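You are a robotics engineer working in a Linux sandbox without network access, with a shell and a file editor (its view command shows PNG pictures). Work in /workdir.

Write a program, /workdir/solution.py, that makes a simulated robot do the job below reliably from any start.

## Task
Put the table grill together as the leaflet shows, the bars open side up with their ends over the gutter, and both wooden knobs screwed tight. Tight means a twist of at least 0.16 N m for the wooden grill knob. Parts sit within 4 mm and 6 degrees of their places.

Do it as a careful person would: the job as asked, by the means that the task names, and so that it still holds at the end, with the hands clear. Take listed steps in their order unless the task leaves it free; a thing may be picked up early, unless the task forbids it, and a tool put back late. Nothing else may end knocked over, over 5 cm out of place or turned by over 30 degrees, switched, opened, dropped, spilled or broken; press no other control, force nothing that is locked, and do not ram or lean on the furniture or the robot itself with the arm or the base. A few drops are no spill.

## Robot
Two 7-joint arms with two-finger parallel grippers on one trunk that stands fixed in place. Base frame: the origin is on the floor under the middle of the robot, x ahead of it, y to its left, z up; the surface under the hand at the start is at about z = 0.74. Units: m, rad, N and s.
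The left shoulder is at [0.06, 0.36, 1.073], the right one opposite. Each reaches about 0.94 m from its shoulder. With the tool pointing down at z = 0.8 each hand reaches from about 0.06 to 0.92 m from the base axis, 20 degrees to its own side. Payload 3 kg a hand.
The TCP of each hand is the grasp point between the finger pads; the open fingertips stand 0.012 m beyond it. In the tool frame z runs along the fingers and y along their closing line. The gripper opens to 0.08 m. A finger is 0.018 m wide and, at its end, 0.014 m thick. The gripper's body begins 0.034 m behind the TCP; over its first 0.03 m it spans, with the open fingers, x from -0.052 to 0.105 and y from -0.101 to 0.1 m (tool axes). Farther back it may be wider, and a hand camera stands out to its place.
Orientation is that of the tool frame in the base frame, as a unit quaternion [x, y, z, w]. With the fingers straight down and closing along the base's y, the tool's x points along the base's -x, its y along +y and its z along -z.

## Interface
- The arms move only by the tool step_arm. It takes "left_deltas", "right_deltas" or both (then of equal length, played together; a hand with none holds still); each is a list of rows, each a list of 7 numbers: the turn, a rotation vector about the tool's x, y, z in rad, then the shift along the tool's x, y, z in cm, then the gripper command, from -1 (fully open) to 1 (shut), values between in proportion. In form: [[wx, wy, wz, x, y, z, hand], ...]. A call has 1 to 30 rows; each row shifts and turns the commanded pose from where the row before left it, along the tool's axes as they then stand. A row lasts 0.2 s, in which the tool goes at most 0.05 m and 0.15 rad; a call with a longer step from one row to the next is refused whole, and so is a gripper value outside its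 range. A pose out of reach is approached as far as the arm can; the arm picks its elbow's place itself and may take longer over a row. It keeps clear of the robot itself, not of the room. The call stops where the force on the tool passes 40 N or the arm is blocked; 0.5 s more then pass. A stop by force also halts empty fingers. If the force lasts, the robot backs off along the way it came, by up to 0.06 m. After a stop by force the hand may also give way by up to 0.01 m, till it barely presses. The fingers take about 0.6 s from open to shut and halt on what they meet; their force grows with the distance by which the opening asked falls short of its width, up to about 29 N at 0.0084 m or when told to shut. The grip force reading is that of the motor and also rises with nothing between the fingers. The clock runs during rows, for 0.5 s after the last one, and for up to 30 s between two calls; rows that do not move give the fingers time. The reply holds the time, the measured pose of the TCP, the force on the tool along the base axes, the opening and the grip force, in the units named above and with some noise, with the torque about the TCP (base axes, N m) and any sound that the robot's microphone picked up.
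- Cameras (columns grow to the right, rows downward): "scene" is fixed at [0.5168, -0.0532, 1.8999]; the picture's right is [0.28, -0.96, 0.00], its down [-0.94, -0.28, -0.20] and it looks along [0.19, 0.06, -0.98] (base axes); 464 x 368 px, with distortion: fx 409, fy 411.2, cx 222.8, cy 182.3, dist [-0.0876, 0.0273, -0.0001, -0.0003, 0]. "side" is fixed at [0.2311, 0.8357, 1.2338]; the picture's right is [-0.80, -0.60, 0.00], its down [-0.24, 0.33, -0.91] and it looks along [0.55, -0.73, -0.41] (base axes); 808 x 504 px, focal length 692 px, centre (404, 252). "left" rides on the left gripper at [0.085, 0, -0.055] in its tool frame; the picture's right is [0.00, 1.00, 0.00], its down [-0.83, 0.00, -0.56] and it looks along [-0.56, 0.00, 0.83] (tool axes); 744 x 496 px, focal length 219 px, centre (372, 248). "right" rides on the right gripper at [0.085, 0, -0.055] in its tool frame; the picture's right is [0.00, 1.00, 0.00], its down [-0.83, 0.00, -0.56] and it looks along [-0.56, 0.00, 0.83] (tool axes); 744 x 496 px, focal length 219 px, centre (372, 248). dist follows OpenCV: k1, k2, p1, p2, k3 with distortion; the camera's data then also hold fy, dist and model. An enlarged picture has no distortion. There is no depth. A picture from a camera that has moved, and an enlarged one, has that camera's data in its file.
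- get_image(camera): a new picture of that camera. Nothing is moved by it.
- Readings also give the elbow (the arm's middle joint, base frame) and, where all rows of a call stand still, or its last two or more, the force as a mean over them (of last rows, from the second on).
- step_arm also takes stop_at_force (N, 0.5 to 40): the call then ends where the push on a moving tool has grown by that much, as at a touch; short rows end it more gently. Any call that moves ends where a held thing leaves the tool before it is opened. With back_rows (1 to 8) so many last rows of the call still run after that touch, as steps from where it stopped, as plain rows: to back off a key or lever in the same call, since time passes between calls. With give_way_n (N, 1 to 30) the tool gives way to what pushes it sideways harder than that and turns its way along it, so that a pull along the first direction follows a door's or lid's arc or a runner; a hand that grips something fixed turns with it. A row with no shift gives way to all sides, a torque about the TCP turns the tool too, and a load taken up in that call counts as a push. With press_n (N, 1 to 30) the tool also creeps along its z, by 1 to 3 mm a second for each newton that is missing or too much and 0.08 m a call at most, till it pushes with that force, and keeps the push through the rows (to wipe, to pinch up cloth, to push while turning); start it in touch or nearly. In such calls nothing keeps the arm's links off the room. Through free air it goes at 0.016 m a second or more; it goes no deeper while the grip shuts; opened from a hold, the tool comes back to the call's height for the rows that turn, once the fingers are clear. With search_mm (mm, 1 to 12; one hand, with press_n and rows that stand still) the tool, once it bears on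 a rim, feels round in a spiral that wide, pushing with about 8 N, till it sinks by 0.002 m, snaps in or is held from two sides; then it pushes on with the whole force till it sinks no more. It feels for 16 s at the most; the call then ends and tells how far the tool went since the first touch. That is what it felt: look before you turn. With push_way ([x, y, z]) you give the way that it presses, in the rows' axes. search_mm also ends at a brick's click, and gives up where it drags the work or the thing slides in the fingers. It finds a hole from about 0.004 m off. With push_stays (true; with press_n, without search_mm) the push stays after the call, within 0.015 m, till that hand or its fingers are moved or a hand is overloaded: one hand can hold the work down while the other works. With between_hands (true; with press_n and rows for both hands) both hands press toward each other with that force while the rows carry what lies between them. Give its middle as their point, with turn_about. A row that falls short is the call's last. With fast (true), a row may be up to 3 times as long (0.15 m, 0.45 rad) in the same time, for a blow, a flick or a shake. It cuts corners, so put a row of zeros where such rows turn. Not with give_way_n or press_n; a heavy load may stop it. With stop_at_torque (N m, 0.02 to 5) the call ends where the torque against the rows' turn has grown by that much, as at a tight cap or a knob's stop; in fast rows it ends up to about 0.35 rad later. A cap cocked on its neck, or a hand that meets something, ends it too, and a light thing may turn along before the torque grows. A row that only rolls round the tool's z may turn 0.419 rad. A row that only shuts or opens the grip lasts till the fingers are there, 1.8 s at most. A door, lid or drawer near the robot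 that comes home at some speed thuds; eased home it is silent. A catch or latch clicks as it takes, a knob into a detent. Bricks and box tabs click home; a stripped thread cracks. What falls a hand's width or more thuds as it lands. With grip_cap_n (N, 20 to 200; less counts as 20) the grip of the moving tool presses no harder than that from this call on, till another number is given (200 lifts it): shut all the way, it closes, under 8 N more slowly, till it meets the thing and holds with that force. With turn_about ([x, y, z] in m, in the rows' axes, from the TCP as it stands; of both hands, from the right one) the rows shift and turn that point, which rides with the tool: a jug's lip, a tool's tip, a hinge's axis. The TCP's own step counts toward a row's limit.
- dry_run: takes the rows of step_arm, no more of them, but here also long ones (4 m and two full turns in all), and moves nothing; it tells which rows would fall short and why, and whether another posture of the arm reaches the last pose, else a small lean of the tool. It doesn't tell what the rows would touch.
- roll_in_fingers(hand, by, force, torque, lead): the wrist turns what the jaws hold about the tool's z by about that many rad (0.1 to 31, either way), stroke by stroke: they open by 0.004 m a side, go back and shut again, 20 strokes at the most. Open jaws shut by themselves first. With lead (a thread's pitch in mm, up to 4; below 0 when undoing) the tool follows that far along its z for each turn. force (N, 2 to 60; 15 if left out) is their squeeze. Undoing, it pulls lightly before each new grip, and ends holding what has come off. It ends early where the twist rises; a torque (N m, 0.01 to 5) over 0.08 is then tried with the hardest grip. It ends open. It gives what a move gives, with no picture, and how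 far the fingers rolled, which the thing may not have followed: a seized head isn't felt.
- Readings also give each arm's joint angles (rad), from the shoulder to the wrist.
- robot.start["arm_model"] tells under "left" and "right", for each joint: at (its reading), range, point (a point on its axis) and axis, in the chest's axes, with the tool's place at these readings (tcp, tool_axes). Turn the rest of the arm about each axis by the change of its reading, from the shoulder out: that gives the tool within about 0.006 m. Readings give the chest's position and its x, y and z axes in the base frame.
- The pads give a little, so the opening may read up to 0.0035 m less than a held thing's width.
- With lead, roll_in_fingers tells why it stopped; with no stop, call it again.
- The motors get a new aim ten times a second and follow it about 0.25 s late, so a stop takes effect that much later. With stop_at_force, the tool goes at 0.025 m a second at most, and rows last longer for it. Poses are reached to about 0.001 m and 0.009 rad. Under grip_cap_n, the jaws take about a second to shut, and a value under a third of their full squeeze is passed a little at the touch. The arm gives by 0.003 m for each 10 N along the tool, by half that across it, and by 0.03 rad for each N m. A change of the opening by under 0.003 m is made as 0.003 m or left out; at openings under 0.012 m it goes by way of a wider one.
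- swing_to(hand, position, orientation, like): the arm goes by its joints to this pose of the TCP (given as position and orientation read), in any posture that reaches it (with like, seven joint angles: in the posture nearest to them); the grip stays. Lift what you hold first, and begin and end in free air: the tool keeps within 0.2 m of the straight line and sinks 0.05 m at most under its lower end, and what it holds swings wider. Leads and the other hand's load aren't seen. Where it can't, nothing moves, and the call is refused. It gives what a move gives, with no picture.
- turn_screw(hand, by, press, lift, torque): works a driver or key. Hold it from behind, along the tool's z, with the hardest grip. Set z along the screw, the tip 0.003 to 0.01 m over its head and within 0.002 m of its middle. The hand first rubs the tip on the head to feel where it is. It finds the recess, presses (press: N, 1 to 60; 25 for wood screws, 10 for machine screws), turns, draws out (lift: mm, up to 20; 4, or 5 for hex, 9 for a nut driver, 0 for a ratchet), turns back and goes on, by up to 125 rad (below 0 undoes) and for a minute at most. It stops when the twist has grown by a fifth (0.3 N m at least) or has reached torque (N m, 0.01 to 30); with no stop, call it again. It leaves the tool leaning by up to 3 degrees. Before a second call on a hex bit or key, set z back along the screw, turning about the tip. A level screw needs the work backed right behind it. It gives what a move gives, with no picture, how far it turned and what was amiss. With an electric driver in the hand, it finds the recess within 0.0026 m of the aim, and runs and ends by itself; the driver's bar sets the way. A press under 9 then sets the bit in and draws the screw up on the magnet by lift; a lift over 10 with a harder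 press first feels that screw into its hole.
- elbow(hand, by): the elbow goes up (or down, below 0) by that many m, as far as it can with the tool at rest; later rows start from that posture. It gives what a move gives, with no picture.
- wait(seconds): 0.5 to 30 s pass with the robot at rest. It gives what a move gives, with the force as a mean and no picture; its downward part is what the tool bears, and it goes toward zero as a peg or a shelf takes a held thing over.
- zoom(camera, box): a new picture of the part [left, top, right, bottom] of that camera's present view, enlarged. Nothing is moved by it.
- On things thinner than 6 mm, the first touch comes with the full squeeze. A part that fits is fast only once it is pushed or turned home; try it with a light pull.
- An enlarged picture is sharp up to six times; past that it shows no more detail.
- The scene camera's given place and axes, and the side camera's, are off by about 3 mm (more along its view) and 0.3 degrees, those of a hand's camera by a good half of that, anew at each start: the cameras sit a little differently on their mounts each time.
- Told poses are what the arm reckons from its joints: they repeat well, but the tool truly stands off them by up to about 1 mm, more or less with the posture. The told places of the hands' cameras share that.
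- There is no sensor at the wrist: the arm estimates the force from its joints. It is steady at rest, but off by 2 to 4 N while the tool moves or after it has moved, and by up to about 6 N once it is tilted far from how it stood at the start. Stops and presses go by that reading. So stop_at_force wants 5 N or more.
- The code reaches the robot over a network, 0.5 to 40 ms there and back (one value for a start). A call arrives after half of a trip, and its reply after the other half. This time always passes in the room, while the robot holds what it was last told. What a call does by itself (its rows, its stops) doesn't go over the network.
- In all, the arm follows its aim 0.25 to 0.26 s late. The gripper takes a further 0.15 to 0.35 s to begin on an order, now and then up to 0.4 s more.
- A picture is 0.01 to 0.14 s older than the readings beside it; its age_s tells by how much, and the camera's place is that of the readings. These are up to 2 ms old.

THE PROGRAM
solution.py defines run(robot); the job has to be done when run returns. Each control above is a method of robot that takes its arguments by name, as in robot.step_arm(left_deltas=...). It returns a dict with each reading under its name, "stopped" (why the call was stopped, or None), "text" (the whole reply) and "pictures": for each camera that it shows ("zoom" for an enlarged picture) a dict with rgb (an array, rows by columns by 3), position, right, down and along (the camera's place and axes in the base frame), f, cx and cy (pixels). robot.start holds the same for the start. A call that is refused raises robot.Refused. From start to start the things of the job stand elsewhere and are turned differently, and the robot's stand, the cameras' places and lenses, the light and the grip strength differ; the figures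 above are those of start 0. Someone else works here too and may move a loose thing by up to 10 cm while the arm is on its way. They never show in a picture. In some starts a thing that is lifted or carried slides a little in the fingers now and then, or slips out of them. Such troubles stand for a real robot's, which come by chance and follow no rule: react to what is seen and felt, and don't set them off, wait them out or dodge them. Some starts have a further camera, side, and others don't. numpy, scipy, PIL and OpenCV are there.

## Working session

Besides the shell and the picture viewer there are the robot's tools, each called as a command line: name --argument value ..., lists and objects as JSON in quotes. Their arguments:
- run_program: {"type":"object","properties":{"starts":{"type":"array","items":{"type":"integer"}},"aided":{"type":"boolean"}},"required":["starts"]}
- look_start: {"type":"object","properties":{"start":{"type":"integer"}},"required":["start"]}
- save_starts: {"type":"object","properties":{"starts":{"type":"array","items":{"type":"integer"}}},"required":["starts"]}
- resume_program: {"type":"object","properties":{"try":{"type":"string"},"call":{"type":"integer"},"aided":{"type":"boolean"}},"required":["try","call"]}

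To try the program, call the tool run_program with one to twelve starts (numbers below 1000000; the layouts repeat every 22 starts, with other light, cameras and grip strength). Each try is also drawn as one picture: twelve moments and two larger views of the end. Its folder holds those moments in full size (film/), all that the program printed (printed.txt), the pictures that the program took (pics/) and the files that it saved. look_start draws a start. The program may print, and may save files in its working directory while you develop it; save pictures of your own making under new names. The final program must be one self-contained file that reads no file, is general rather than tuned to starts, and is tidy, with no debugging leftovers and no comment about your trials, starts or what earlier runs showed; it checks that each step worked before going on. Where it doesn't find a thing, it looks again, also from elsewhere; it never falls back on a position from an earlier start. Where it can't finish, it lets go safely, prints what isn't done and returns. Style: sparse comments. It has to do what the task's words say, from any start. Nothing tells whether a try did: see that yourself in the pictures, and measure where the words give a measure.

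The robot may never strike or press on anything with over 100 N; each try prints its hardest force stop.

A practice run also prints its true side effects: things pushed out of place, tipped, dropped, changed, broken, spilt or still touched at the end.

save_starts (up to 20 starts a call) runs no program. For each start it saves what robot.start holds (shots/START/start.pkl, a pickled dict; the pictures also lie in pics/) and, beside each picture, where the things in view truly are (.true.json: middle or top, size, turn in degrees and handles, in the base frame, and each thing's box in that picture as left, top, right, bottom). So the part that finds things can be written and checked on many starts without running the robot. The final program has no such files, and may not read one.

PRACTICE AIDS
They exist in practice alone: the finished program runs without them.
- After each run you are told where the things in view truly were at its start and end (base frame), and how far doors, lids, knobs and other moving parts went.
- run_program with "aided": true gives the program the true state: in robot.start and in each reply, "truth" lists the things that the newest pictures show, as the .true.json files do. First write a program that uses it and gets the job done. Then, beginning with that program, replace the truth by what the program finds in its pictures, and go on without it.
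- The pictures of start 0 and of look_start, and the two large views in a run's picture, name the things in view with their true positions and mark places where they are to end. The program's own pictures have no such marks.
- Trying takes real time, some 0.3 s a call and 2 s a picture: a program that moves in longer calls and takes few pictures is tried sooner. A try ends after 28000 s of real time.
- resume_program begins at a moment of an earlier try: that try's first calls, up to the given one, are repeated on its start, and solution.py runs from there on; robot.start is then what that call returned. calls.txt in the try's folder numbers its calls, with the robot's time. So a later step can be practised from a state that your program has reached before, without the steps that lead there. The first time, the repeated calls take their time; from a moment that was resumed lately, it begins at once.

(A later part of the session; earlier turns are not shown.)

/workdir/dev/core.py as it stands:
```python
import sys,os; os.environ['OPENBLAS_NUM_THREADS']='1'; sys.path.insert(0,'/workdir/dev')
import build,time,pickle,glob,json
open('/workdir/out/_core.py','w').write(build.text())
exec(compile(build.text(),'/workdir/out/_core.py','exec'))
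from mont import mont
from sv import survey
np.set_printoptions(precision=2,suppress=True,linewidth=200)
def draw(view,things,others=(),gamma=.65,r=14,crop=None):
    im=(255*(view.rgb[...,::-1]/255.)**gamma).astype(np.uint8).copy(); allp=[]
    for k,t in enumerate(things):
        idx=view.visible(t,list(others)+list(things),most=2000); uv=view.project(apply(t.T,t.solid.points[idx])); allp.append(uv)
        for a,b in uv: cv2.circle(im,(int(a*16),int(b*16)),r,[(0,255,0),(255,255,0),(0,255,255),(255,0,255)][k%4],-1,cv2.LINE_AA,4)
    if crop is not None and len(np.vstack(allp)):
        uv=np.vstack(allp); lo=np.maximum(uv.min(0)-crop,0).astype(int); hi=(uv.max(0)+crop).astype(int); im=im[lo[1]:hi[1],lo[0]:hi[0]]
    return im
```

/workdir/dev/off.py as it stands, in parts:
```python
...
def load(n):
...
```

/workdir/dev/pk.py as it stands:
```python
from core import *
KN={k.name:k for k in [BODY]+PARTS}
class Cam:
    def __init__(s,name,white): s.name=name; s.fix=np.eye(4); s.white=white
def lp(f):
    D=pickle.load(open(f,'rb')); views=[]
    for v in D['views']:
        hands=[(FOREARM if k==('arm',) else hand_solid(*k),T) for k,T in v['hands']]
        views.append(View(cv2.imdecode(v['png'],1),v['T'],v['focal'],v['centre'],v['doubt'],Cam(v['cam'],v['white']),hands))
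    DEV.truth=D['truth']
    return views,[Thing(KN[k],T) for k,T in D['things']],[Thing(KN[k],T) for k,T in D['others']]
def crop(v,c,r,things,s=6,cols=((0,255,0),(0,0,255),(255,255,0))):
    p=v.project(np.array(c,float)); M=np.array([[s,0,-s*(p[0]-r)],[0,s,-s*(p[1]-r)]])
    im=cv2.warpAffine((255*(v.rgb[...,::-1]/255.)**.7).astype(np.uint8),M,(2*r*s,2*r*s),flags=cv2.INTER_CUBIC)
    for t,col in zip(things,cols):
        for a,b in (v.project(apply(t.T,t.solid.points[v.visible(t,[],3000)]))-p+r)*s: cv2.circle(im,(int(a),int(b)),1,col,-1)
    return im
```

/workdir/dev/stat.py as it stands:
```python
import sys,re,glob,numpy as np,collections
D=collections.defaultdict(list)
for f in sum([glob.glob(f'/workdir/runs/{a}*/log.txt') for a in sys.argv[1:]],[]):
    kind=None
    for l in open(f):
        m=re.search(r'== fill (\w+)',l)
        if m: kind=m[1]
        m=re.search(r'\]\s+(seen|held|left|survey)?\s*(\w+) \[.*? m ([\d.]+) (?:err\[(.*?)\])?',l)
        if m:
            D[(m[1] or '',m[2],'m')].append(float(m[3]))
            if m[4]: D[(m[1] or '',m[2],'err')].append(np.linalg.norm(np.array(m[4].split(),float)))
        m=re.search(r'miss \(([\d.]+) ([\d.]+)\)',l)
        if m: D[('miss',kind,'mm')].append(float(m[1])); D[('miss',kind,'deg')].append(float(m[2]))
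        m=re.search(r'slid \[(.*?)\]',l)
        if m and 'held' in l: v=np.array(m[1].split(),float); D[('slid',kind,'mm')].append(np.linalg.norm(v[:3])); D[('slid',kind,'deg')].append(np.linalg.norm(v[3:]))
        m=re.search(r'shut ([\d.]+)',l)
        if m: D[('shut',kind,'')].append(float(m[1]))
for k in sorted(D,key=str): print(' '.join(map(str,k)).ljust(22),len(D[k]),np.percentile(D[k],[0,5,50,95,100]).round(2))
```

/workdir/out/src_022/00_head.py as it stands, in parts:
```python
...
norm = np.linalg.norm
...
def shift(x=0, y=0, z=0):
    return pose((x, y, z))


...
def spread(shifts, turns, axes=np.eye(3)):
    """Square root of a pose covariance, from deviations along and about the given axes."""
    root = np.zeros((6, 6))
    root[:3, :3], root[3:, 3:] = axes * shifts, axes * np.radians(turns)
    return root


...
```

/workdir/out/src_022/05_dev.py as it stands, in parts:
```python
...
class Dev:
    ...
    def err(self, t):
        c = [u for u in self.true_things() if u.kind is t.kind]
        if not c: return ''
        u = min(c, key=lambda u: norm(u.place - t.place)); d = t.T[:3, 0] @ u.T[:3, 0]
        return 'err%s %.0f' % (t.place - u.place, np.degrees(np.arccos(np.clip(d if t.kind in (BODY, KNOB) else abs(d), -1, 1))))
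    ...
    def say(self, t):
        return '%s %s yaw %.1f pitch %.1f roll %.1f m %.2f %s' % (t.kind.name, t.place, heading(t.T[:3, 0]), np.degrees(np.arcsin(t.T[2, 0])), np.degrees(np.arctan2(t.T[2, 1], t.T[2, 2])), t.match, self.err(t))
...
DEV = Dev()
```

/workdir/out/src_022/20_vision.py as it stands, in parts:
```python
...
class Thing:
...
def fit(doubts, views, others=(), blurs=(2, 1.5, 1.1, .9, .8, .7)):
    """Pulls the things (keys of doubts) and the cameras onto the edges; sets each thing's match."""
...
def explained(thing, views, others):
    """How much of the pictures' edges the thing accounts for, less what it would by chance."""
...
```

```bash
cd /workdir/dev; cat > trk2.py <<'E'
import pickle,glob,sys,numpy as np
for d in sorted(glob.glob('/workdir/runs/01[5-8]_*')+glob.glob('/workdir/runs/022_*'),key=lambda d:int(d.split('start')[1])%22):
    last=None; out=[]
    for f in sorted(glob.glob(d+'/d*.pkl'),key=lambda f:int(f.split('/d')[-1].split('_')[0])):
        D=pickle.load(open(f,'rb'))
        k=[np.array(t['centre'])*1000 for t in D['truth'] or [] if 'knob' in t['name']]
        if len(k)<2: continue
        if last is None: last=k; out.append(' '.join(str(x.astype(int)) for x in k)); continue
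        for i in (0,1):
            if last[i][2]<790 and k[i][2]<790 and np.linalg.norm(k[i]-last[i])>1.9:
                out.append('%s k%d->%s'%(f.split('/')[-1][1:-4],i,k[i].astype(int))); last[i]=k[i]
            if k[i][2]>790: last[i]=k[i]
    print(int(d.split('start')[1])%22,d.split('/')[-1],' | '.join(out))
E
python3 trk2.py
```

```text
0 015_start0 [637 431 767] [637 344 767] | 234_held k0->[646 438 767] | 234_held k1->[646 347 767]
0 016_start0 [637 431 767] [637 344 767] | 266_held k0->[645 437 767] | 266_held k1->[627 341 767] | 438_survey k0->[660 455 767] | 445_gone k0->[699 398 767]
1 017_start1 [660 456 767] [702 344 777] | 313_held k0->[666 461 767]
1 022_start23 [660 456 767] [702 344 777] | 233_held k0->[668 463 767]
2 017_start2 [652 520 767] [648 333 767] | 227_held k0->[656 528 767] | 227_held k1->[653 341 767]
2 018_start24 [652 520 767] [648 333 767] | 294_held k0->[656 528 767] | 294_held k1->[653 341 767]
3 018_start25 [623 320 767] [625 240 767]
3 017_start3 [623 320 767] [625 240 767] | 246_survey k0->[624 324 767] | 246_survey k1->[555 259 756]
3 022_start25 [623 320 767] [625 240 767] | 235_held k0->[624 324 767] | 235_held k1->[521 249 756]
4 018_start26 [828 345 767] [659 196 767] | 230_held k1->[649 196 767] | 433_survey k1->[652 196 766]
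5 017_start5 [566 329 756] [647 203 767] | 234_held k1->[653 210 767]
5 022_start27 [566 329 756] [647 203 767] | 222_held k1->[652 209 767] | 406_gone k0->[574 414 756]
6 016_start6 [624 546 767] [614 347 767] | 326_held k0->[620 548 767] | 326_held k1->[619 355 767]
7 018_start7 [626 263 756] [657 339 767] | 222_held k1->[648 344 767]
7 017_start7 [626 263 756] [657 339 767]
8 018_start30 [624 313 767] [624 234 777] | 363_held k0->[624 324 767]
9 017_start9 [590 358 756] [625 287 767] | 234_held k0->[545 384 756] | 234_held k1->[580 334 756]
9 022_start31 [590 358 756] [625 287 767] | 299_held k0->[566 372 756] | 299_held k1->[585 331 756]
10 018_start32 [687 438 767] [670 247 767] | 234_held k0->[676 438 767]
11 022_start33 [623 235 767] [627 183 777]
12 017_start12 [581 439 760] [608 180 756]
12 018_start12 [581 439 760] [608 180 756]
12 022_start34 [581 439 760] [608 180 756]
13 016_start13 [699 285 767] [669 209 767] | 228_held k0->[689 282 767] | 228_held k1->[674 216 767]
13 015_start13 [699 285 767] [669 209 767] | 230_survey k0->[708 286 767] | 230_survey k1->[674 216 767]
14 018_start14 [641 475 767] [694 209 756] | 302_held k0->[648 480 767]
14 017_start14 [641 475 767] [694 209 756]
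15 016_start15 [613 439 767] [613 322 767] | 250_held k0->[623 428 767] | 250_held k1->[604 324 767]
16 017_start16 [546 222 756] [631 137 767] | 451_held k1->[628 141 766]
16 022_start38 [546 222 756] [631 137 767] | 350_held k1->[628 141 766] | 571_survey k0->[546 210 755]
17 017_start17 [685 361 767] [691 250 767] | 268_held k0->[681 369 767] | 268_held k1->[699 256 767]
17 022_start39 [685 361 767] [691 250 767] | 301_held k0->[681 370 767] | 301_held k1->[699 256 767]
18 015_start18 [696 418 767] [665 264 767] | 212_held k0->[699 425 767] | 212_held k1->[666 261 767]
18 022_start40 [696 418 767] [665 264 767] | 375_held k1->[1008   59   16]
19 017_start19 [562 473 756] [650 364 767] | 251_held k1->[642 360 767]
19 022_start41 [562 473 756] [650 365 767] | 237_held k1->[660 369 767]
20 017_start20 [657 311 767] [645 196 767]
20 022_start42 [657 311 767] [645 196 767] | 229_held k0->[662 320 767] | 229_held k1->[644 205 767] | 502_held k1->[591 119 756] | 561_survey k1->[585 119 755] | 592_survey k1->[579 126 755]
21 015_start21 [635 288 767] [650 180 767] | 208_held k0->[634 297 767] | 208_held k1->[650 191 767]
21 022_start43 [635 288 767] [650 180 767] | 224_held k0->[634 297 767] | 224_held k1->[650 189 767]
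```

```bash
cd /workdir/runs; grep -n -B14 -A3 "has not settled" 022_start41/log.txt | cut -c1-220; echo ......; awk '/has not settled/{c=1} c' 022_start41/log.txt | grep -v -E "swung|   body|review" | cut -c1-220 | head -60
```

```text
147-[270 372s] == fill bar [21.  -6.4 87.4]
148-[270 372s] plan 2.98 left [795.6 416.3 765.5] [ 0.  10.9 13.6] [-0.  0. -1.]
149-[274 383s]   seen bar [795.8 416.1 766.1] yaw -179.9 pitch 0.5 roll 0.1 m 0.56 err[0.8 0.1 0.1] 0
150-[276 384s]   seen bar [795.9 416.  766.2] yaw -179.9 pitch 0.3 roll 0.2 m 0.60 err[0.9 0.  0.2] 0
151-[279 389s]   down 0.53 [ 1.1 -0.2  0.5] [-0.5  0.8  0.1] 7.10
152-[280 390s]   shut 2.70 29.00 [0.  1.3 0.2]
153-[287 401s]    body [632.3  70.8 740.1] yaw -90.3 pitch 0.1 roll -0.0 m 0.32 err[-0.2 -0.2  0.1] 0
154-[287 401s]   held bar [624.5  50.9 862.3] yaw -0.4 pitch 2.0 roll 0.9 m 0.53 err[-1.5 -0.1  0.3] 2 slid [-0.4 -0.8 -0.5  1.2 -0.4 -0.1]
155-[290 409s]   lowered (0 0) 1.21 [-0.8 -0.8  1.2] [-0.1 -1.8 -0.1]
156-[292 409s]    body [629.1  73.3 738.6] yaw -89.8 pitch 0.0 roll -0.1 m 0.31 err[-3.4  2.3 -1.4] 0
157-[292 409s]   held bar [622.2  49.3 827.6] yaw -0.6 pitch 2.3 roll -1.8 m 0.43 err[-3.8  0.3 -0.4] 2 slid [-2.8  0.   0.6 -1.6 -0.1  0.3]
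158-[292 409s]   before 2.99
159-[296 413s]    body [629.5  73.3 738.2] yaw -90.0 pitch 0.1 roll -0.1 m 0.28 err[-3.   2.3 -1.8] 0
160-[296 413s]   left bar [621.4  48.9 827. ] yaw -0.4 pitch 2.2 roll -2.5 m 0.44 err[-3.6 -0.1 -1. ] 2 miss (4.19 1.31) [-1.8 -3.5  1.4]
161:[296 413s] !!!!!!!! TROUBLE the bar has not settled in its place
162-[301 421s]    swung left (0.70 0.16) [ -42.9  -51.5   19.4  170.9   51.9   61.9 -101.6]
163-[315 426s]    swung left (0.74 0.13) [ 3.9 33.9 -0.5 75.4  1.  82.8  3.2]
164-[318 431s]    swung right (0.45 0.26) [ 2.  33.5 -1.1 76.   0.8 82.5  1.1]
......
[296 413s] !!!!!!!! TROUBLE the bar has not settled in its place
[326 437s] survey body [632.   70.7 739.9] yaw -90.3 pitch 0.1 roll -0.2 m 0.43 err[-0.5 -0.3 -0.1] 0
[326 437s]   parts (4 2 1 6 2)
[326 437s] == fill bar [21.  -6.4 87.4]
[326 437s] == fill bar [-21.   -6.4  87.4]
[326 437s] plan 3.17 left [794.7 454.2 766.1] [ 0.  10.9 13.6] [-0.  0. -1.]
[331 456s]   seen bar [795.9 454.1 766.2] yaw -179.9 pitch 0.5 roll -0.4 m 0.58 err[0.9 0.1 0.2] 1
[333 457s]   seen bar [795.9 454.  766.3] yaw -179.8 pitch 0.4 roll -0.5 m 0.56 err[0.9 0.  0.3] 0
[335 461s]   down 0.71 [0.4 0.2 0.7] [ 1.9 -0.6  0.4] 7.10
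[336 462s]   shut 2.40 28.90 [ 1.6 -0.2  0.4]
[343 473s]   held bar [626.1  92.5 861. ] yaw -0.2 pitch 1.8 roll 1.7 m 0.51 err[-0.9  0.5 -0. ] 2 slid [-0.1 -0.7  0.   2.  -0.2 -0.1]
[345 480s]    ! step_arm stopped in row 23 (left hand): the force on the tool changed by as much as was asked | 
[345 480s]   lowered (0 0) 1.19 [-0.7 -1.1  1.2] [-0.4 -0.1  1. ]
[347 480s]   held bar [622.   90.8 827.7] yaw -0.3 pitch 2.2 roll -0.5 m 0.38 err[-4.  -0.2 -0.3] 2 slid [-3.1  0.4  0.4 -0.5 -0.1  0.1]
[347 480s]   before 3.71
[353 484s]   held bar [627.   95.6 860.3] yaw 0.3 pitch 2.3 roll 0.2 m 0.47 err[-1.   0.6  0.3] 2 slid [ 3.3 -0.3 -0.1  0.7  0.1 -0. ]
[357 493s]   lowered (0 0) 0.52 [ 0.9 -1.5  0.5] [ 0.7 -0.7  0.9]
[359 493s]   held bar [627.5  90.4 828.3] yaw -0.0 pitch 1.9 roll -0.6 m 0.37 err[-0.5  0.4  0.3] 2 slid [ 0.2  0.4  0.  -0.5 -0.2 -0.1]
[359 493s]   before 5.19
[365 498s]   held bar [622.6  95.6 859.6] yaw -0.0 pitch 2.5 roll 0.2 m 0.50 err[-1.4  0.6 -0.4] 3 slid [-0.3 -0.5 -0.   0.5  0.2  0.1]
[371 502s]   held bar [625.   92.3 861. ] yaw -0.4 pitch 1.9 roll 0.2 m 0.51 err[-1.   0.3 -0. ] 2 slid [ 0.  -0.  -0.   0.1  0.   0. ]
[375 510s]   lowered (0 0) 0.75 [ 0.9 -1.2  0.8] [0.3 1.8 1.5]
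[377 510s]   held bar [623.7  90.5 827.7] yaw -0.2 pitch 2.0 roll -0.6 m 0.39 err[-4.3 -0.5 -0.3] 2 slid [-3.3  0.7  0.3 -0.2 -0.2 -0.1]
[377 510s]   before 3.45
[378 513s] !!!!!!!! TROUBLE the bar does not go in
[399 527s] survey body [630.4  71.5 738.5] yaw -90.2 pitch 0.1 roll -0.1 m 0.40 err[-2.1  0.5 -1.5] 0
[399 527s] == fill bar [-21.   -6.4  87.4]
[406 536s]   held bar [627.1  93.9 860. ] yaw -0.2 pitch 2.6 roll -1.1 m 0.56 err[-0.9  0.9  0. ] 3 slid [ 3.3 -0.5 -0.3 -0.9  0.4  0.1]
[409 544s]   lowered (0 0) 1.94 [-0.3 -1.1  1.9] [2.  0.6 3.6]
[411 544s]   held bar [624.8  91.7 828.1] yaw -0.1 pitch 2.5 roll -0.5 m 0.55 err[-1.2  0.7  0.1] 3 slid [-0.   0.   0.  -0.1 -0.1  0.1]
[411 544s]   before -0.03
[415 548s]   left bar [624.4  91.8 827.4] yaw -0.6 pitch 2.2 roll -0.7 m 0.50 err[-0.6  0.8 -0.6] 2 miss (1.90 0.40) [-1.7 -0.8  0.3]
[415 548s] == fill bar [-63.   -6.4  87.4]
[415 548s] plan 3.57 left [794.6 530.3 765.4] [-0.  10.9 13.6] [ 0.  0. -1.]
[419 558s]   seen bar [795.7 530.2 765.5] yaw 0.2 pitch -0.0 roll 0.4 m 0.61 err[ 0.7  0.2 -0.5] 0
[421 560s]   seen bar [795.7 530.2 765.8] yaw 0.1 pitch -0.1 roll 0.3 m 0.62 err[ 0.7  0.2 -0.2] 0
[423 563s]   down 0.71 [0.4 0.9 0.7] [-0.1 -1.  -1.4] 8.50
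[424 564s]   shut 2.50 28.90 [ 0.2 -3.1 -1.2]
[430 571s]   held bar [625.4 134.1 860. ] yaw 0.0 pitch 2.5 roll 0.1 m 0.44 err[-1.6  0.1  0. ] 2 slid [ 2.6  0.8 -0.9  0.2 -0.  -0.2]
[432 579s]    ! step_arm stopped in row 23 (left hand): the force on the tool changed by as much as was asked | 
[432 579s]   lowered (0 0) 2.03 [ 0.5 -0.4  2. ] [1.9 0.2 1. ]
[434 579s]   held bar [626.7 133.7 828.2] yaw -0.4 pitch 2.6 roll 0.2 m 0.39 err[-2.3  0.7  0.2] 3 slid [ 0.7 -0.2  0.4 -0.3  0.2 -0. ]
[434 579s]   before -0.57
[438 583s]   left bar [627.4 133.  827.4] yaw -0.5 pitch 2.1 roll -0.4 m 0.39 err[-2.6 -0.  -0.6] 2 miss (1.57 0.41) [ 1.1 -1.1  0.4]
[438 583s] == fill bar [-105.    -6.4   87.4]
[438 583s] plan 2.89 left [795.8 492.1 765.8] [-0.  10.9 13.6] [ 0.  0. -1.]
[441 588s]   seen bar [795.9 491.7 765.7] yaw 0.1 pitch -0.2 roll 0.2 m 0.62 err[ 0.9 -0.3 -0.3] 0
[443 590s]   seen bar [795.8 491.9 765.7] yaw 0.1 pitch 0.0 roll 0.2 m 0.60 err[ 0.8 -0.1 -0.3] 0
[446 595s]   down 0.37 [-0.1 -0.1  0.4] [ 1.6 -0.6 -0.9] 7.10
[447 596s]   shut 2.70 29.60 [ 2.7 -0.5  0.8]
[453 602s]   held bar [625.7 177.2 861. ] yaw -0.6 pitch 2.6 roll 2.7 m 0.48 err[-0.3  0.2  0. ] 3 slid [ 0.7  1.  -0.8 -2.6  0.  -0.2]
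[455 610s]    ! step_arm stopped in row 23 (left hand): the force on the tool changed by as much as was asked | 
[455 610s]   lowered (0 0) 1.43 [-0.7  0.   1.4] [ 2.8 -3.2  1.5]
[457 610s]   held bar [626.3 175.6 827.8] yaw -0.1 pitch 2.6 roll -1.6 m 0.54 err[ 0.3 -0.4 -0.2] 3 slid [-0.2 -0.2  0.3  1.3 -0.1  0. ]
[457 610s]   before -0.89
[461 613s]   left bar [626.1 175.1 827.2] yaw -0.5 pitch 2.4 roll -0.9 m 0.43 err[ 0.1  0.1 -0.8] 2 miss (0.65 0.51) [-0.4 -0.4 -0.3]
[461 613s] == fill knob [173.   0.  88.]
[461 613s] plan 10.36 left [659.6 369.6 767.2] [-17.   0.   0.] [ 0.  0. -1.]
[464 620s]   seen knob [660.4 368.5 766.8] yaw -64.6 pitch 0.5 roll -3.2 m 0.61 err[ 0.4 -0.5 -0.2] 90
[466 622s]   seen knob [660.4 368.4 767. ] yaw -64.6 pitch 0.5 roll -3.3 m 0.58 err[ 0.4 -0.6 -0. ] 90
```

```bash
cd /workdir/runs; for s in 43 38 39 42 25; do echo "--- $s"; grep -v -E "swung|   body|review" 022_start$s/log.txt | grep -B5 -E "no room|not in the fingers" | cut -c1-200; done
```

```text
--- 43
[353 539s]   before -0.20
[357 543s]   left bar [664.8  55.5 828.6] yaw 0.1 pitch 2.4 roll -2.2 m 0.51 err[0.8 0.5 0.6] 2 miss (1.27 1.13) [ 1.1 -0.5  0.4]
[357 543s] == fill knob [173.   0.  88.]
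[357 543s] plan 4.39 left [635.6 288.2 767. ] [12.  0.  2.] [-0.6  0.  -0.8]
[360 549s]   seen knob [634.4 297.8 765.7] yaw 9.1 pitch 2.2 roll 9.9 m 0.61 err[ 0.4  0.8 -1.3] 90
[360 549s] !!!!!!!! TROUBLE there is no room to take the knob so
--- 38
[122 189s]   shoved [-58.5  28.2   0. ] [ 4.9 -3.   6. ]
[147 212s] survey body [ 621.7 -100.9  740.4] yaw -90.2 pitch -0.1 roll -0.2 m 0.46 err[0.2 0.1 0.4] 0
[147 212s]   parts (4 2 1 6 2)
[147 212s] plan 6.00 right [ 847.6 -239.8  751.9] [-0.   0.   9.5] [ 0.  0. -1.]
[152 228s]   seen brick [ 846.9 -240.3  750.9] yaw -70.4 pitch 0.7 roll 0.4 m 0.68 err[-0.1 -0.3 -1.1] 1
[152 228s] !!!!!!!! TROUBLE there is no room to take the brick so
--
[471 691s]   before -0.05
[475 695s]   left bar [617.5   3.2 827.7] yaw -0.1 pitch 2.2 roll -0.6 m 0.49 err[ 0.5  0.2 -0.3] 2 miss (1.69 0.40) [ 1.5 -0.8 -0.1]
[475 695s] == fill knob [173.   0.  88.]
[475 695s] plan 7.56 right [545.4 221.9 757.2] [12.  0.  2.] [-0.6  0.  -0.8]
[481 711s]   seen knob [545.2 221.6 755.7] yaw -41.5 pitch -0.2 roll -3.6 m 0.63 err[-0.8 -0.4 -0.3] 91
[481 711s] !!!!!!!! TROUBLE there is no room to take the knob so
[508 736s] survey body [ 621.8 -100.9  740. ] yaw -90.2 pitch -0.1 roll -0.2 m 0.41 err[ 0.3  0.1 -0. ] 0
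[508 736s]   parts (4 2 1 6 2)
[508 736s] == fill knob [173.   0.  88.]
[508 736s] plan 20.78 right [545.4 222.1 756.8] [12.  0.  2.] [-0.6  0.  -0.8]
[513 755s]   seen knob [544.9 221.6 755.9] yaw -41.5 pitch -0.3 roll -4.1 m 0.63 err[-1.1 -0.4 -0.1] 90
[513 755s] !!!!!!!! TROUBLE there is no room to take the knob so
--- 39
[29 25s] body way ((749 -7 -93) (680 -20 -90)) ([-141.5  -42.    78. ] [141.5  42.   78. ])
[41 72s] slid None ((3.20 30.90 [ 5.1 -0.3 -1.6] (1.79 0.23)) (3.20 31.10 [4.4 5.2 2. ] (1.81 0.14)))
[46 75s] == fill brick [94.5  0.  32.5]
[46 75s] plan 8.36 right [ 728.2 -394.4  762.3] [-0.   0.  16.5] [ 0.  0. -1.]
[52 87s]   seen brick [ 728.2 -393.2  761.3] yaw 0.1 pitch 0.6 roll 0.1 m 0.64 err[ 0.2  0.8 -1.7] 1
[52 87s] !!!!!!!! TROUBLE there is no room to take the brick so
--- 42
[443 806s]   rolled [-1.2 -0.9 -6. ] [-0.8 -0.8 -0.6] 47.90
[448 809s]   left knob [ 641.3 -224.3  829.7] yaw -159.9 pitch 89.6 roll 70.0 m 0.53 err[ 0.3 -0.3  1.7] 0 miss (1.11 0.31) [ 0.9 -0.1 -0.7]
[448 809s] == fill knob [-173.    0.   88.]
[448 809s] plan 9.34 left [644.4 204.7 768.1] [12.  0.  2.] [-0.6  0.  -0.8]
[454 821s]   seen knob [643.7 206.3 765.7] yaw -173.6 pitch -0.0 roll 7.6 m 0.52 err[-0.3  1.3 -1.3] 90
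[454 821s] !!!!!!!! TROUBLE there is no room to take the knob so
--
[493 875s]   down 1.97 [-0.5  0.5  1.9] [-1.  -0.5  0.3] 35.60
[494 876s]   shut 30.70 44.90 [-0.9  0.1  0. ]
[496 877s]    dry left hand would fall short: row 12, 13, 14, 15, 16, 17, 18, 19, 20, 21, 22 (row 12: joint 2, 7 at its end (1 is at the shoulder); short by 0.005 m and 0.279 rad; another posture of t
[497 879s]    ! step_arm stopped in row 6 (left hand): the held thing left the tool | 
[502 885s]   held knob [643.2 134.1 887.1] yaw 74.5 pitch 74.9 roll 174.2 m 0.30 err[ 52.2  15.1 131.1] 102 slid [-13.   -0.8 -24.1   4.9 -14.9   3.9]
[502 885s] !!!!!!!! TROUBLE the knob is not in the fingers as it should be
--- 25
[370 560s]   before -0.89
[374 564s]   left bar [641.7  74.2 828.6] yaw 1.0 pitch 2.4 roll -1.4 m 0.44 err[ 0.7 -0.8  0.6] 2 miss (1.04 0.70) [-0.2 -0.8  0.6]
[374 564s] == fill knob [173.   0.  88.]
[374 564s] plan 8.89 left [623.3 320.  769.1] [12.  0.  2.] [-0.6  0.  -0.8]
[378 575s]   seen knob [623.3 322.7 766.3] yaw 153.9 pitch -2.1 roll -3.0 m 0.60 err[-0.7 -1.3 -0.7] 103
[378 575s] !!!!!!!! TROUBLE there is no room to take the knob so
```

```bash
cd /workdir/runs; grep -E "pads|   body|survey body" 022_start41/log.txt | awk '{print $1,$2,$(NF-4),$(NF-3),$(NF-2),$(NF-1)}' | tr '\n' ';' | cut -c1-3500; echo; grep review 022_start41/log.txt | tail -9 | cut -c1-150; cd ../dev; python3 stat.py 022 | grep -E "body|miss"
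```

```text
[5 9s] 0.67 [ 0.5 -0.5;[6 9s] 0.65 [ 0.6 1.;[30 24s] 0.48 err[0. 0.2 0.1];[37 49s] err[ 0.5 -0.1 0.4];[48 66s] err[ 0.1 -0.6 0.4];[65 92s] err[ 0.3 -0.6 1.1];[69 100s] err[ 0.3 -0.5 1.4];[73 103s] err[ 0.3 -0.7 1.4];[88 125s] err[ 0.6 -0.8 1.4];[92 132s] err[ 0.8 -0.7 1.5];[96 136s] err[ 0.8 -0.6 1.5];[110 156s] err[ 0.5 -0.4 1.5];[115 164s] err[ 0.4 -0.6 1.5];[119 167s] err[ 0.4 -0.5 1.6];[133 187s] err[ 0.7 -0.7 1.5];[139 191s] err[ 0.5 -0.5 1.4];[144 199s] err[ 0.8 -0.5 1.5];[148 203s] err[ 0.6 -0.6 1.6];[162 220s] err[ 0.3 -1.3 1.6];[169 231s] err[ 0.5 -1.2 1.7];[173 235s] err[ 0.7 -1.6 1.7];[188 256s] err[ 0.3 -0.9 1.8];[193 264s] err[ 0.5 -0.3 1.6];[197 268s] err[ 0.3 -0.8 1.7];[211 287s] err[ 0.6 -0.5 1.6];[216 295s] err[ 0.8 -0.1 1.3];[220 299s] 0.9 -0.5 1. ];[237 324s] err[ 0.3 -0.6 -0.3];[242 333s] 0.35 err[-4.2 -0.2 -0.3];[246 337s] 0.32 err[-3.2 -0.2 -0.1];[261 361s] 0.34 err[-0.3 -0.1 0.2];[266 369s] 0.31 err[-0.1 0.1 0.1];[270 372s] 0.36 err[-0.3 -0. 0.2];[287 401s] 0.32 err[-0.2 -0.2 0.1];[292 409s] 0.31 err[-3.4 2.3 -1.4];[296 413s] 0.28 err[-3. 2.3 -1.8];[326 437s] 0.43 err[-0.5 -0.3 -0.1];[343 473s] 0.30 err[-0.4 -0.3 0.1];[347 480s] 0.34 err[-3.2 3. -2.1];[353 484s] 0.29 err[-0.5 -0.2 0.4];[359 493s] err[-3.4 3. -2. ];[365 498s] err[-0.4 0.2 0. ];[371 502s] 0.31 err[-0.3 -0.1 0.1];[377 510s] err[-2.4 2.7 -2. ];[399 527s] 0.40 err[-2.1 0.5 -1.5];[406 536s] err[-1. 0.3 -1. ];[411 544s] 0.42 err[-0.2 0.1 -0.5];[415 548s] 0.36 err[-0.3 0.4 -0.2];[430 571s] 0.32 err[-0.2 -0. -0.4];[434 579s] 0.36 err[-0.4 0. -0.4];[438 583s] 0.33 err[-0.3 -0. -0.5];[453 602s] err[ 0.2 -0.2 -0.4];[457 610s] err[ 0.3 -0.4 -0.4];[461 613s] 0.37 err[-0.4 -0.5 0.1];[493 668s] err[-0.4 -0.5 1. ];[498 675s] 0.48 err[-0.3 -0.5 1.1];[502 679s] 0.48 err[-0.6 -0.5 1.2];[520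 857s] err[-0.1 0.8 1. ];[538 889s] err[ 0.3 -0.1 0.9];[543 896s] 0.33 err[-2.2 -0.7 0.3];[547 900s] 0.33 err[-1.9 0.3 0.1];[564 1073s] 0.38 err[-0.7 0.7 -0.1];[591 1093s] 0.42 err[-0.2 0.9 0.1];

[591 1093s]   review gutter [527.5  71.4 797.1] yaw 89.2 pitch -0.1 roll 0.1 m 0.50 err[-0.5  0.4  0.1] 0 (0.44 0.24) 0.50
[591 1093s]   review bar [623.6 -34.8 827.8] yaw 179.3 pitch -2.4 roll -0.7 m 0.53 err[-0.4  0.2 -0.2] 2 (0.59 0.34) 0.53
[591 1093s]   review bar [624.2   7.2 827.5] yaw -0.7 pitch 2.4 roll -0.8 m 0.54 err[-0.8  0.2 -0.5] 2 (0.45 0.46) 0.54
[591 1093s]   review bar [623.7  49.1 827.9] yaw -0.7 pitch 2.4 roll -1.5 m 0.54 err[-0.3  0.1 -0.1] 2 (1.20 0.78) 0.54
[591 1093s]   review bar [624.2  91.  827.6] yaw -0.7 pitch 2.5 roll -2.4 m 0.52 err[-0.8  0.  -0.4] 2 (1.10 1.24) 0.51
[591 1093s]   review bar [628.9 133.3 827.8] yaw -0.6 pitch 2.4 roll -1.5 m 0.47 err[-1.1  0.3 -0.2] 2 (3.42 0.78) 0.45
[591 1093s]   review bar [625.6 175.3 827.2] yaw -0.9 pitch 2.3 roll -1.0 m 0.49 err[-0.4  0.3 -0.8] 2 (0.56 0.64) 0.49
[591 1093s]   review knob [ 629.8 -102.6  828.4] yaw -162.1 pitch 89.7 roll 71.6 m 0.64 err[-0.2  0.4  0.4] 0 (0.55 0.21) 0.64
[591 1093s]   review knob [633.2 243.7 828.3] yaw -113.7 pitch 89.2 roll 23.0 m 0.64 err[-0.8  0.7  0.3] 1 (0.28 0.71) 0.63
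 body err              554 [0.1  0.37 0.97 1.87 4.96]
 body m                554 [0.28 0.33 0.4  0.48 0.51]
miss bar deg           66 [0.09 0.22 0.92 1.44 1.54]
miss bar mm            66 [0.37 0.54 1.06 1.7  4.19]
miss bearer deg        22 [0.18 0.23 0.56 1.25 1.39]
miss bearer mm         22 [0.22 0.28 0.56 0.9  1.04]
miss brick deg         44 [0.32 0.42 0.92 1.33 2.19]
miss brick mm          44 [0.61 0.7  1.27 1.85 2.03]
miss gutter deg        11 [0.08 0.14 0.42 1.38 1.71]
miss gutter mm         11 [0.26 0.26 1.02 1.47 1.66]
miss knob deg          42 [0.14 0.16 0.39 0.81 5.11]
miss knob mm           42 [0.26 0.31 4.08 8.12 8.56]
survey body err        60 [0.1  0.22 0.84 1.42 2.63]
survey body m          60 [0.35 0.37 0.42 0.46 0.5 ]
```

View /workdir/runs/022_start41/d292_held.jpg

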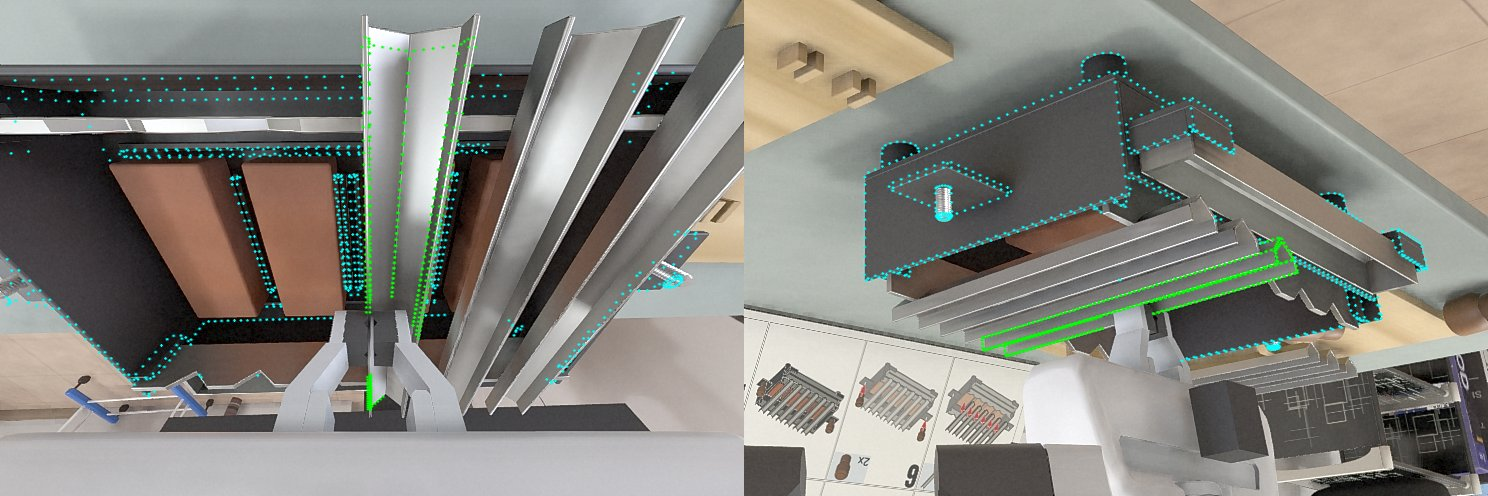

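```bash
cd /workdir/runs/022_start41; python3 -c "
import cv2,numpy as np
a=cv2.imread('d430_held.jpg'); b=cv2.imread('d438_left.jpg'); w=max(a.shape[1],b.shape[1])
cv2.imwrite('/tmp/m.jpg',np.vstack([np.pad(x,((0,0),(0,w-x.shape[1]),(0,0))) for x in (a,b)]))"
```

```text
(no output)
```

View /tmp/m.jpg

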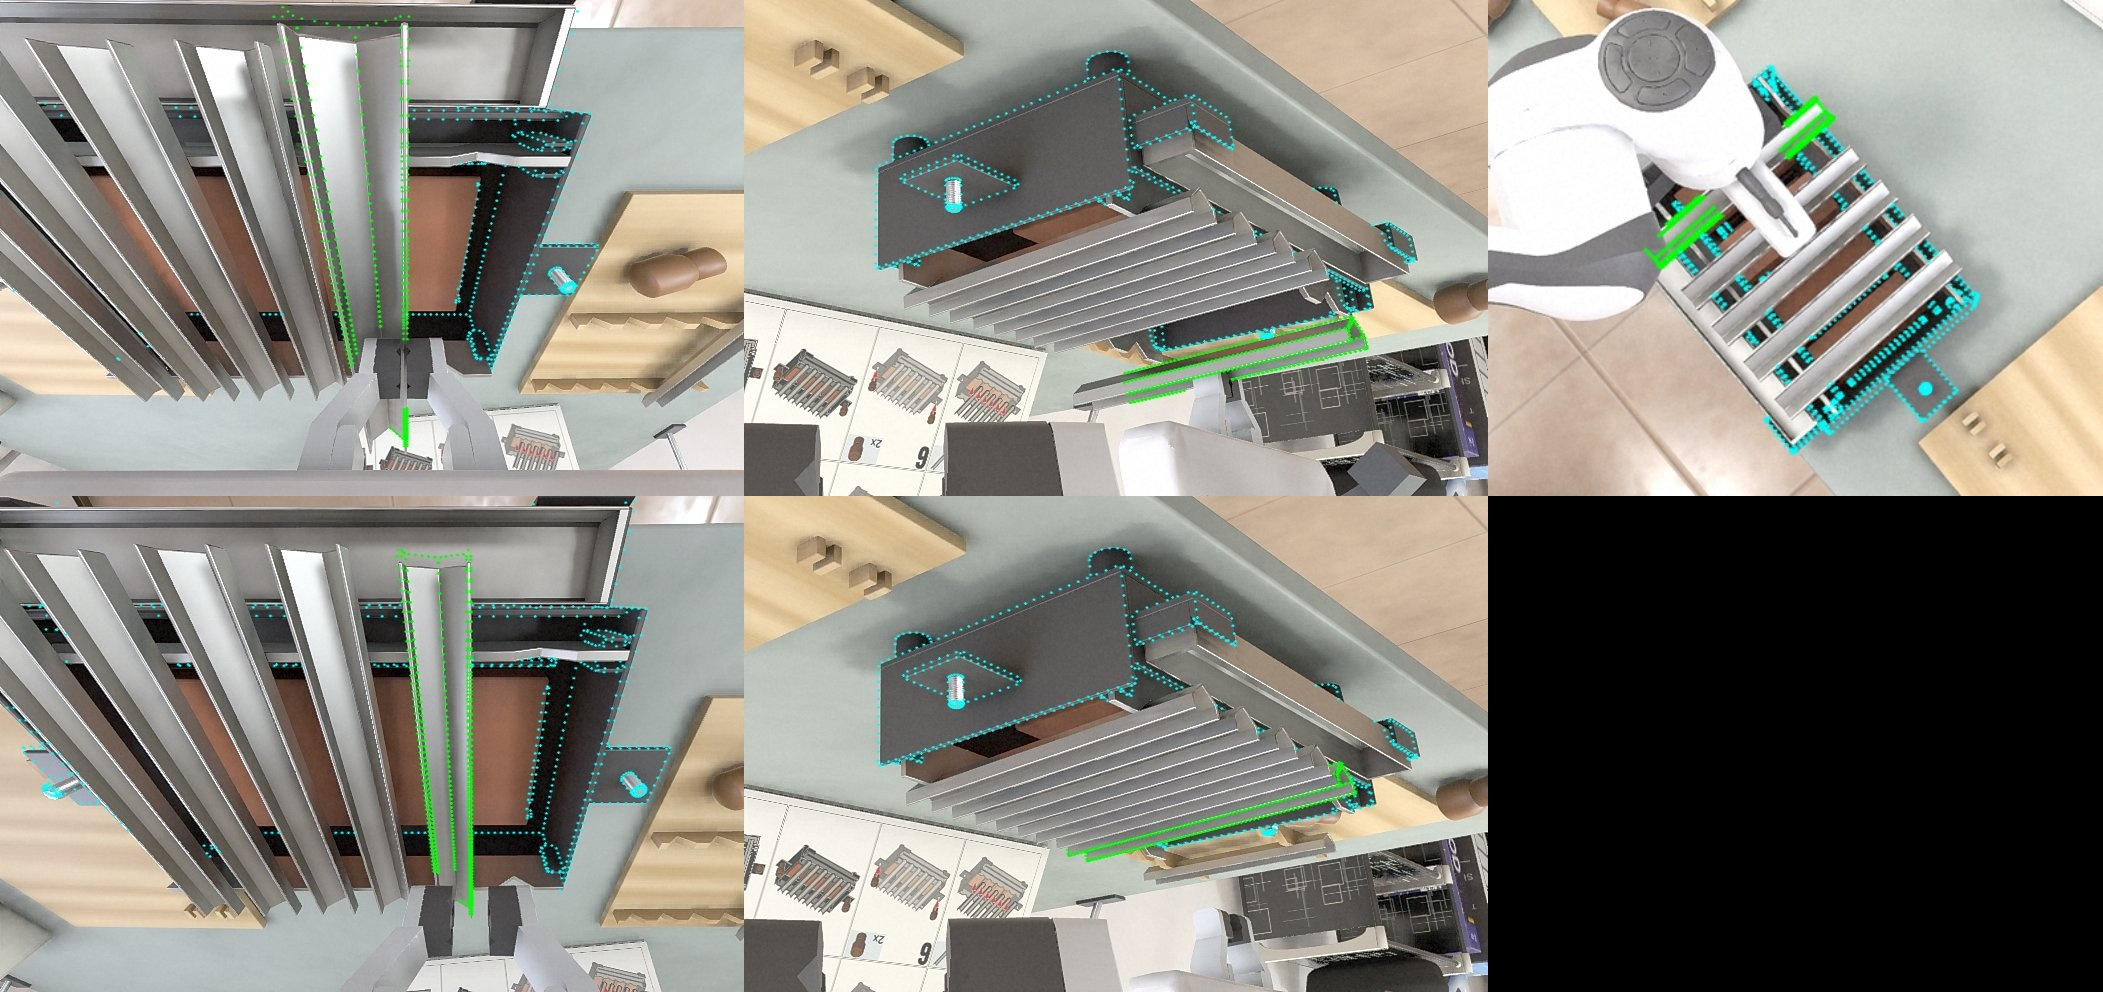

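```bash
cd /workdir/dev; cat > t_len.py <<'E'
from pk import *
DEV.quiet=True
for f in sys.argv[1:]:
    V,T,O=lp(f); bar=T[0]; others=O+T[1:]
    print(f[-22:],DEV.say(bar), [v.camera.name for v in V])
    for d in np.arange(-6,6.1,1):
        g=Thing(bar.kind,bar.T@shift(d)); vs=[copy.copy(v) for v in V]
        fit({g:spread((0,1,1),(1,1,1),bar.T[:3,:3])},vs,others)
        per=[]
        for v in vs:
            h=Thing(g.kind,g.T); v.doubt=spread(0,0); fit({h:spread(0,0)},[v],others,blurs=[.7]); per.append(h.match)
        print('%5.1f %.2f'%(d,g.match),np.array(per),'%.0f'%explained(g,vs,others),DEV.err(g))
E
python3 t_len.py ../runs/022_start41/d438_left.pkl ../runs/022_start41/d430_held.pkl
```

```text
_start41/d438_left.pkl bar [627.37 132.97 827.38] yaw -0.5 pitch 2.1 roll -0.4 m 0.00 err[-2.63 -0.03 -0.62] 2 ['left', 'right']
 -6.0 0.21 [0.2  0.26] 1014 err[-8.63  0.03 -0.74] 2
 -5.0 0.25 [0.22 0.28] 1017 err[-7.63  0.03 -0.69] 2
 -4.0 0.23 [0.14 0.28] 987 err[-6.63  0.02 -0.69] 2
 -3.0 0.27 [0.28 0.28] 1003 err[-5.63  0.01 -0.67] 2
 -2.0 0.27 [0.18 0.25] 1013 err[-4.63 -0.03 -0.58] 2
 -1.0 0.38 [0.17 0.43] 1024 err[-3.63 -0.02 -0.57] 2
  0.0 0.41 [0.06 0.48] 1038 err[-2.63 -0.02 -0.57] 2
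  1.0 0.37 [0.03 0.44] 1050 err[-1.63  0.01 -0.45] 2
  2.0 0.33 [0.21 0.41] 1027 err[-0.63  0.   -0.47] 2
  3.0 0.42 [0.57 0.25] 1041 err[ 0.37 -0.01 -0.41] 2
  4.0 0.26 [0.39 0.22] 1007 err[ 1.36 -0.03 -0.36] 2
  5.0 0.21 [0.34 0.2 ] 1000 err[ 2.37 -0.06 -0.47] 2
  6.0 0.25 [0.33 0.23] 997 err[ 3.37 -0.07 -0.46] 2
_start41/d430_held.pkl bar [625.41 134.08 860.05] yaw 0.0 pitch 2.5 roll 0.1 m 0.00 err[-1.59  0.08  0.05] 2 ['left', 'right', 'scene']
 -6.0 0.13 [0.   0.13 0.13] 1301 err[-7.59  0.09 -0.16] 3
 -5.0 0.11 [0.   0.09 0.14] 1310 err[-6.59  0.1  -0.11] 3
 -4.0 0.11 [0.   0.   0.21] 1315 err[-5.59  0.1  -0.04] 3
 -3.0 0.19 [0.1  0.   0.23] 1337 err[-4.6   0.09  0.07] 3
 -2.0 0.31 [0.27 0.33 0.2 ] 1370 err[-3.6   0.07  0.14] 3
 -1.0 0.41 [0.36 0.48 0.26] 1381 err[-2.6   0.08  0.17] 3
  0.0 0.45 [0.46 0.5  0.33] 1392 err[-1.6   0.09  0.15] 3
  1.0 0.44 [0.41 0.47 0.36] 1392 err[-0.6   0.12  0.15] 2
  2.0 0.39 [0.48 0.32 0.31] 1393 err[0.41 0.13 0.06] 3
  3.0 0.24 [0.43 0.09 0.16] 1349 err[1.4  0.12 0.18] 2
  4.0 0.15 [0.21 0.16 0.04] 1318 err[2.41 0.13 0.16] 2
  5.0 0.11 [0.23 0.12 0.  ] 1299 err[3.41 0.13 0.22] 2
  6.0 0.19 [0.14 0.23 0.1 ] 1288 err[4.4  0.11 0.31] 2
```

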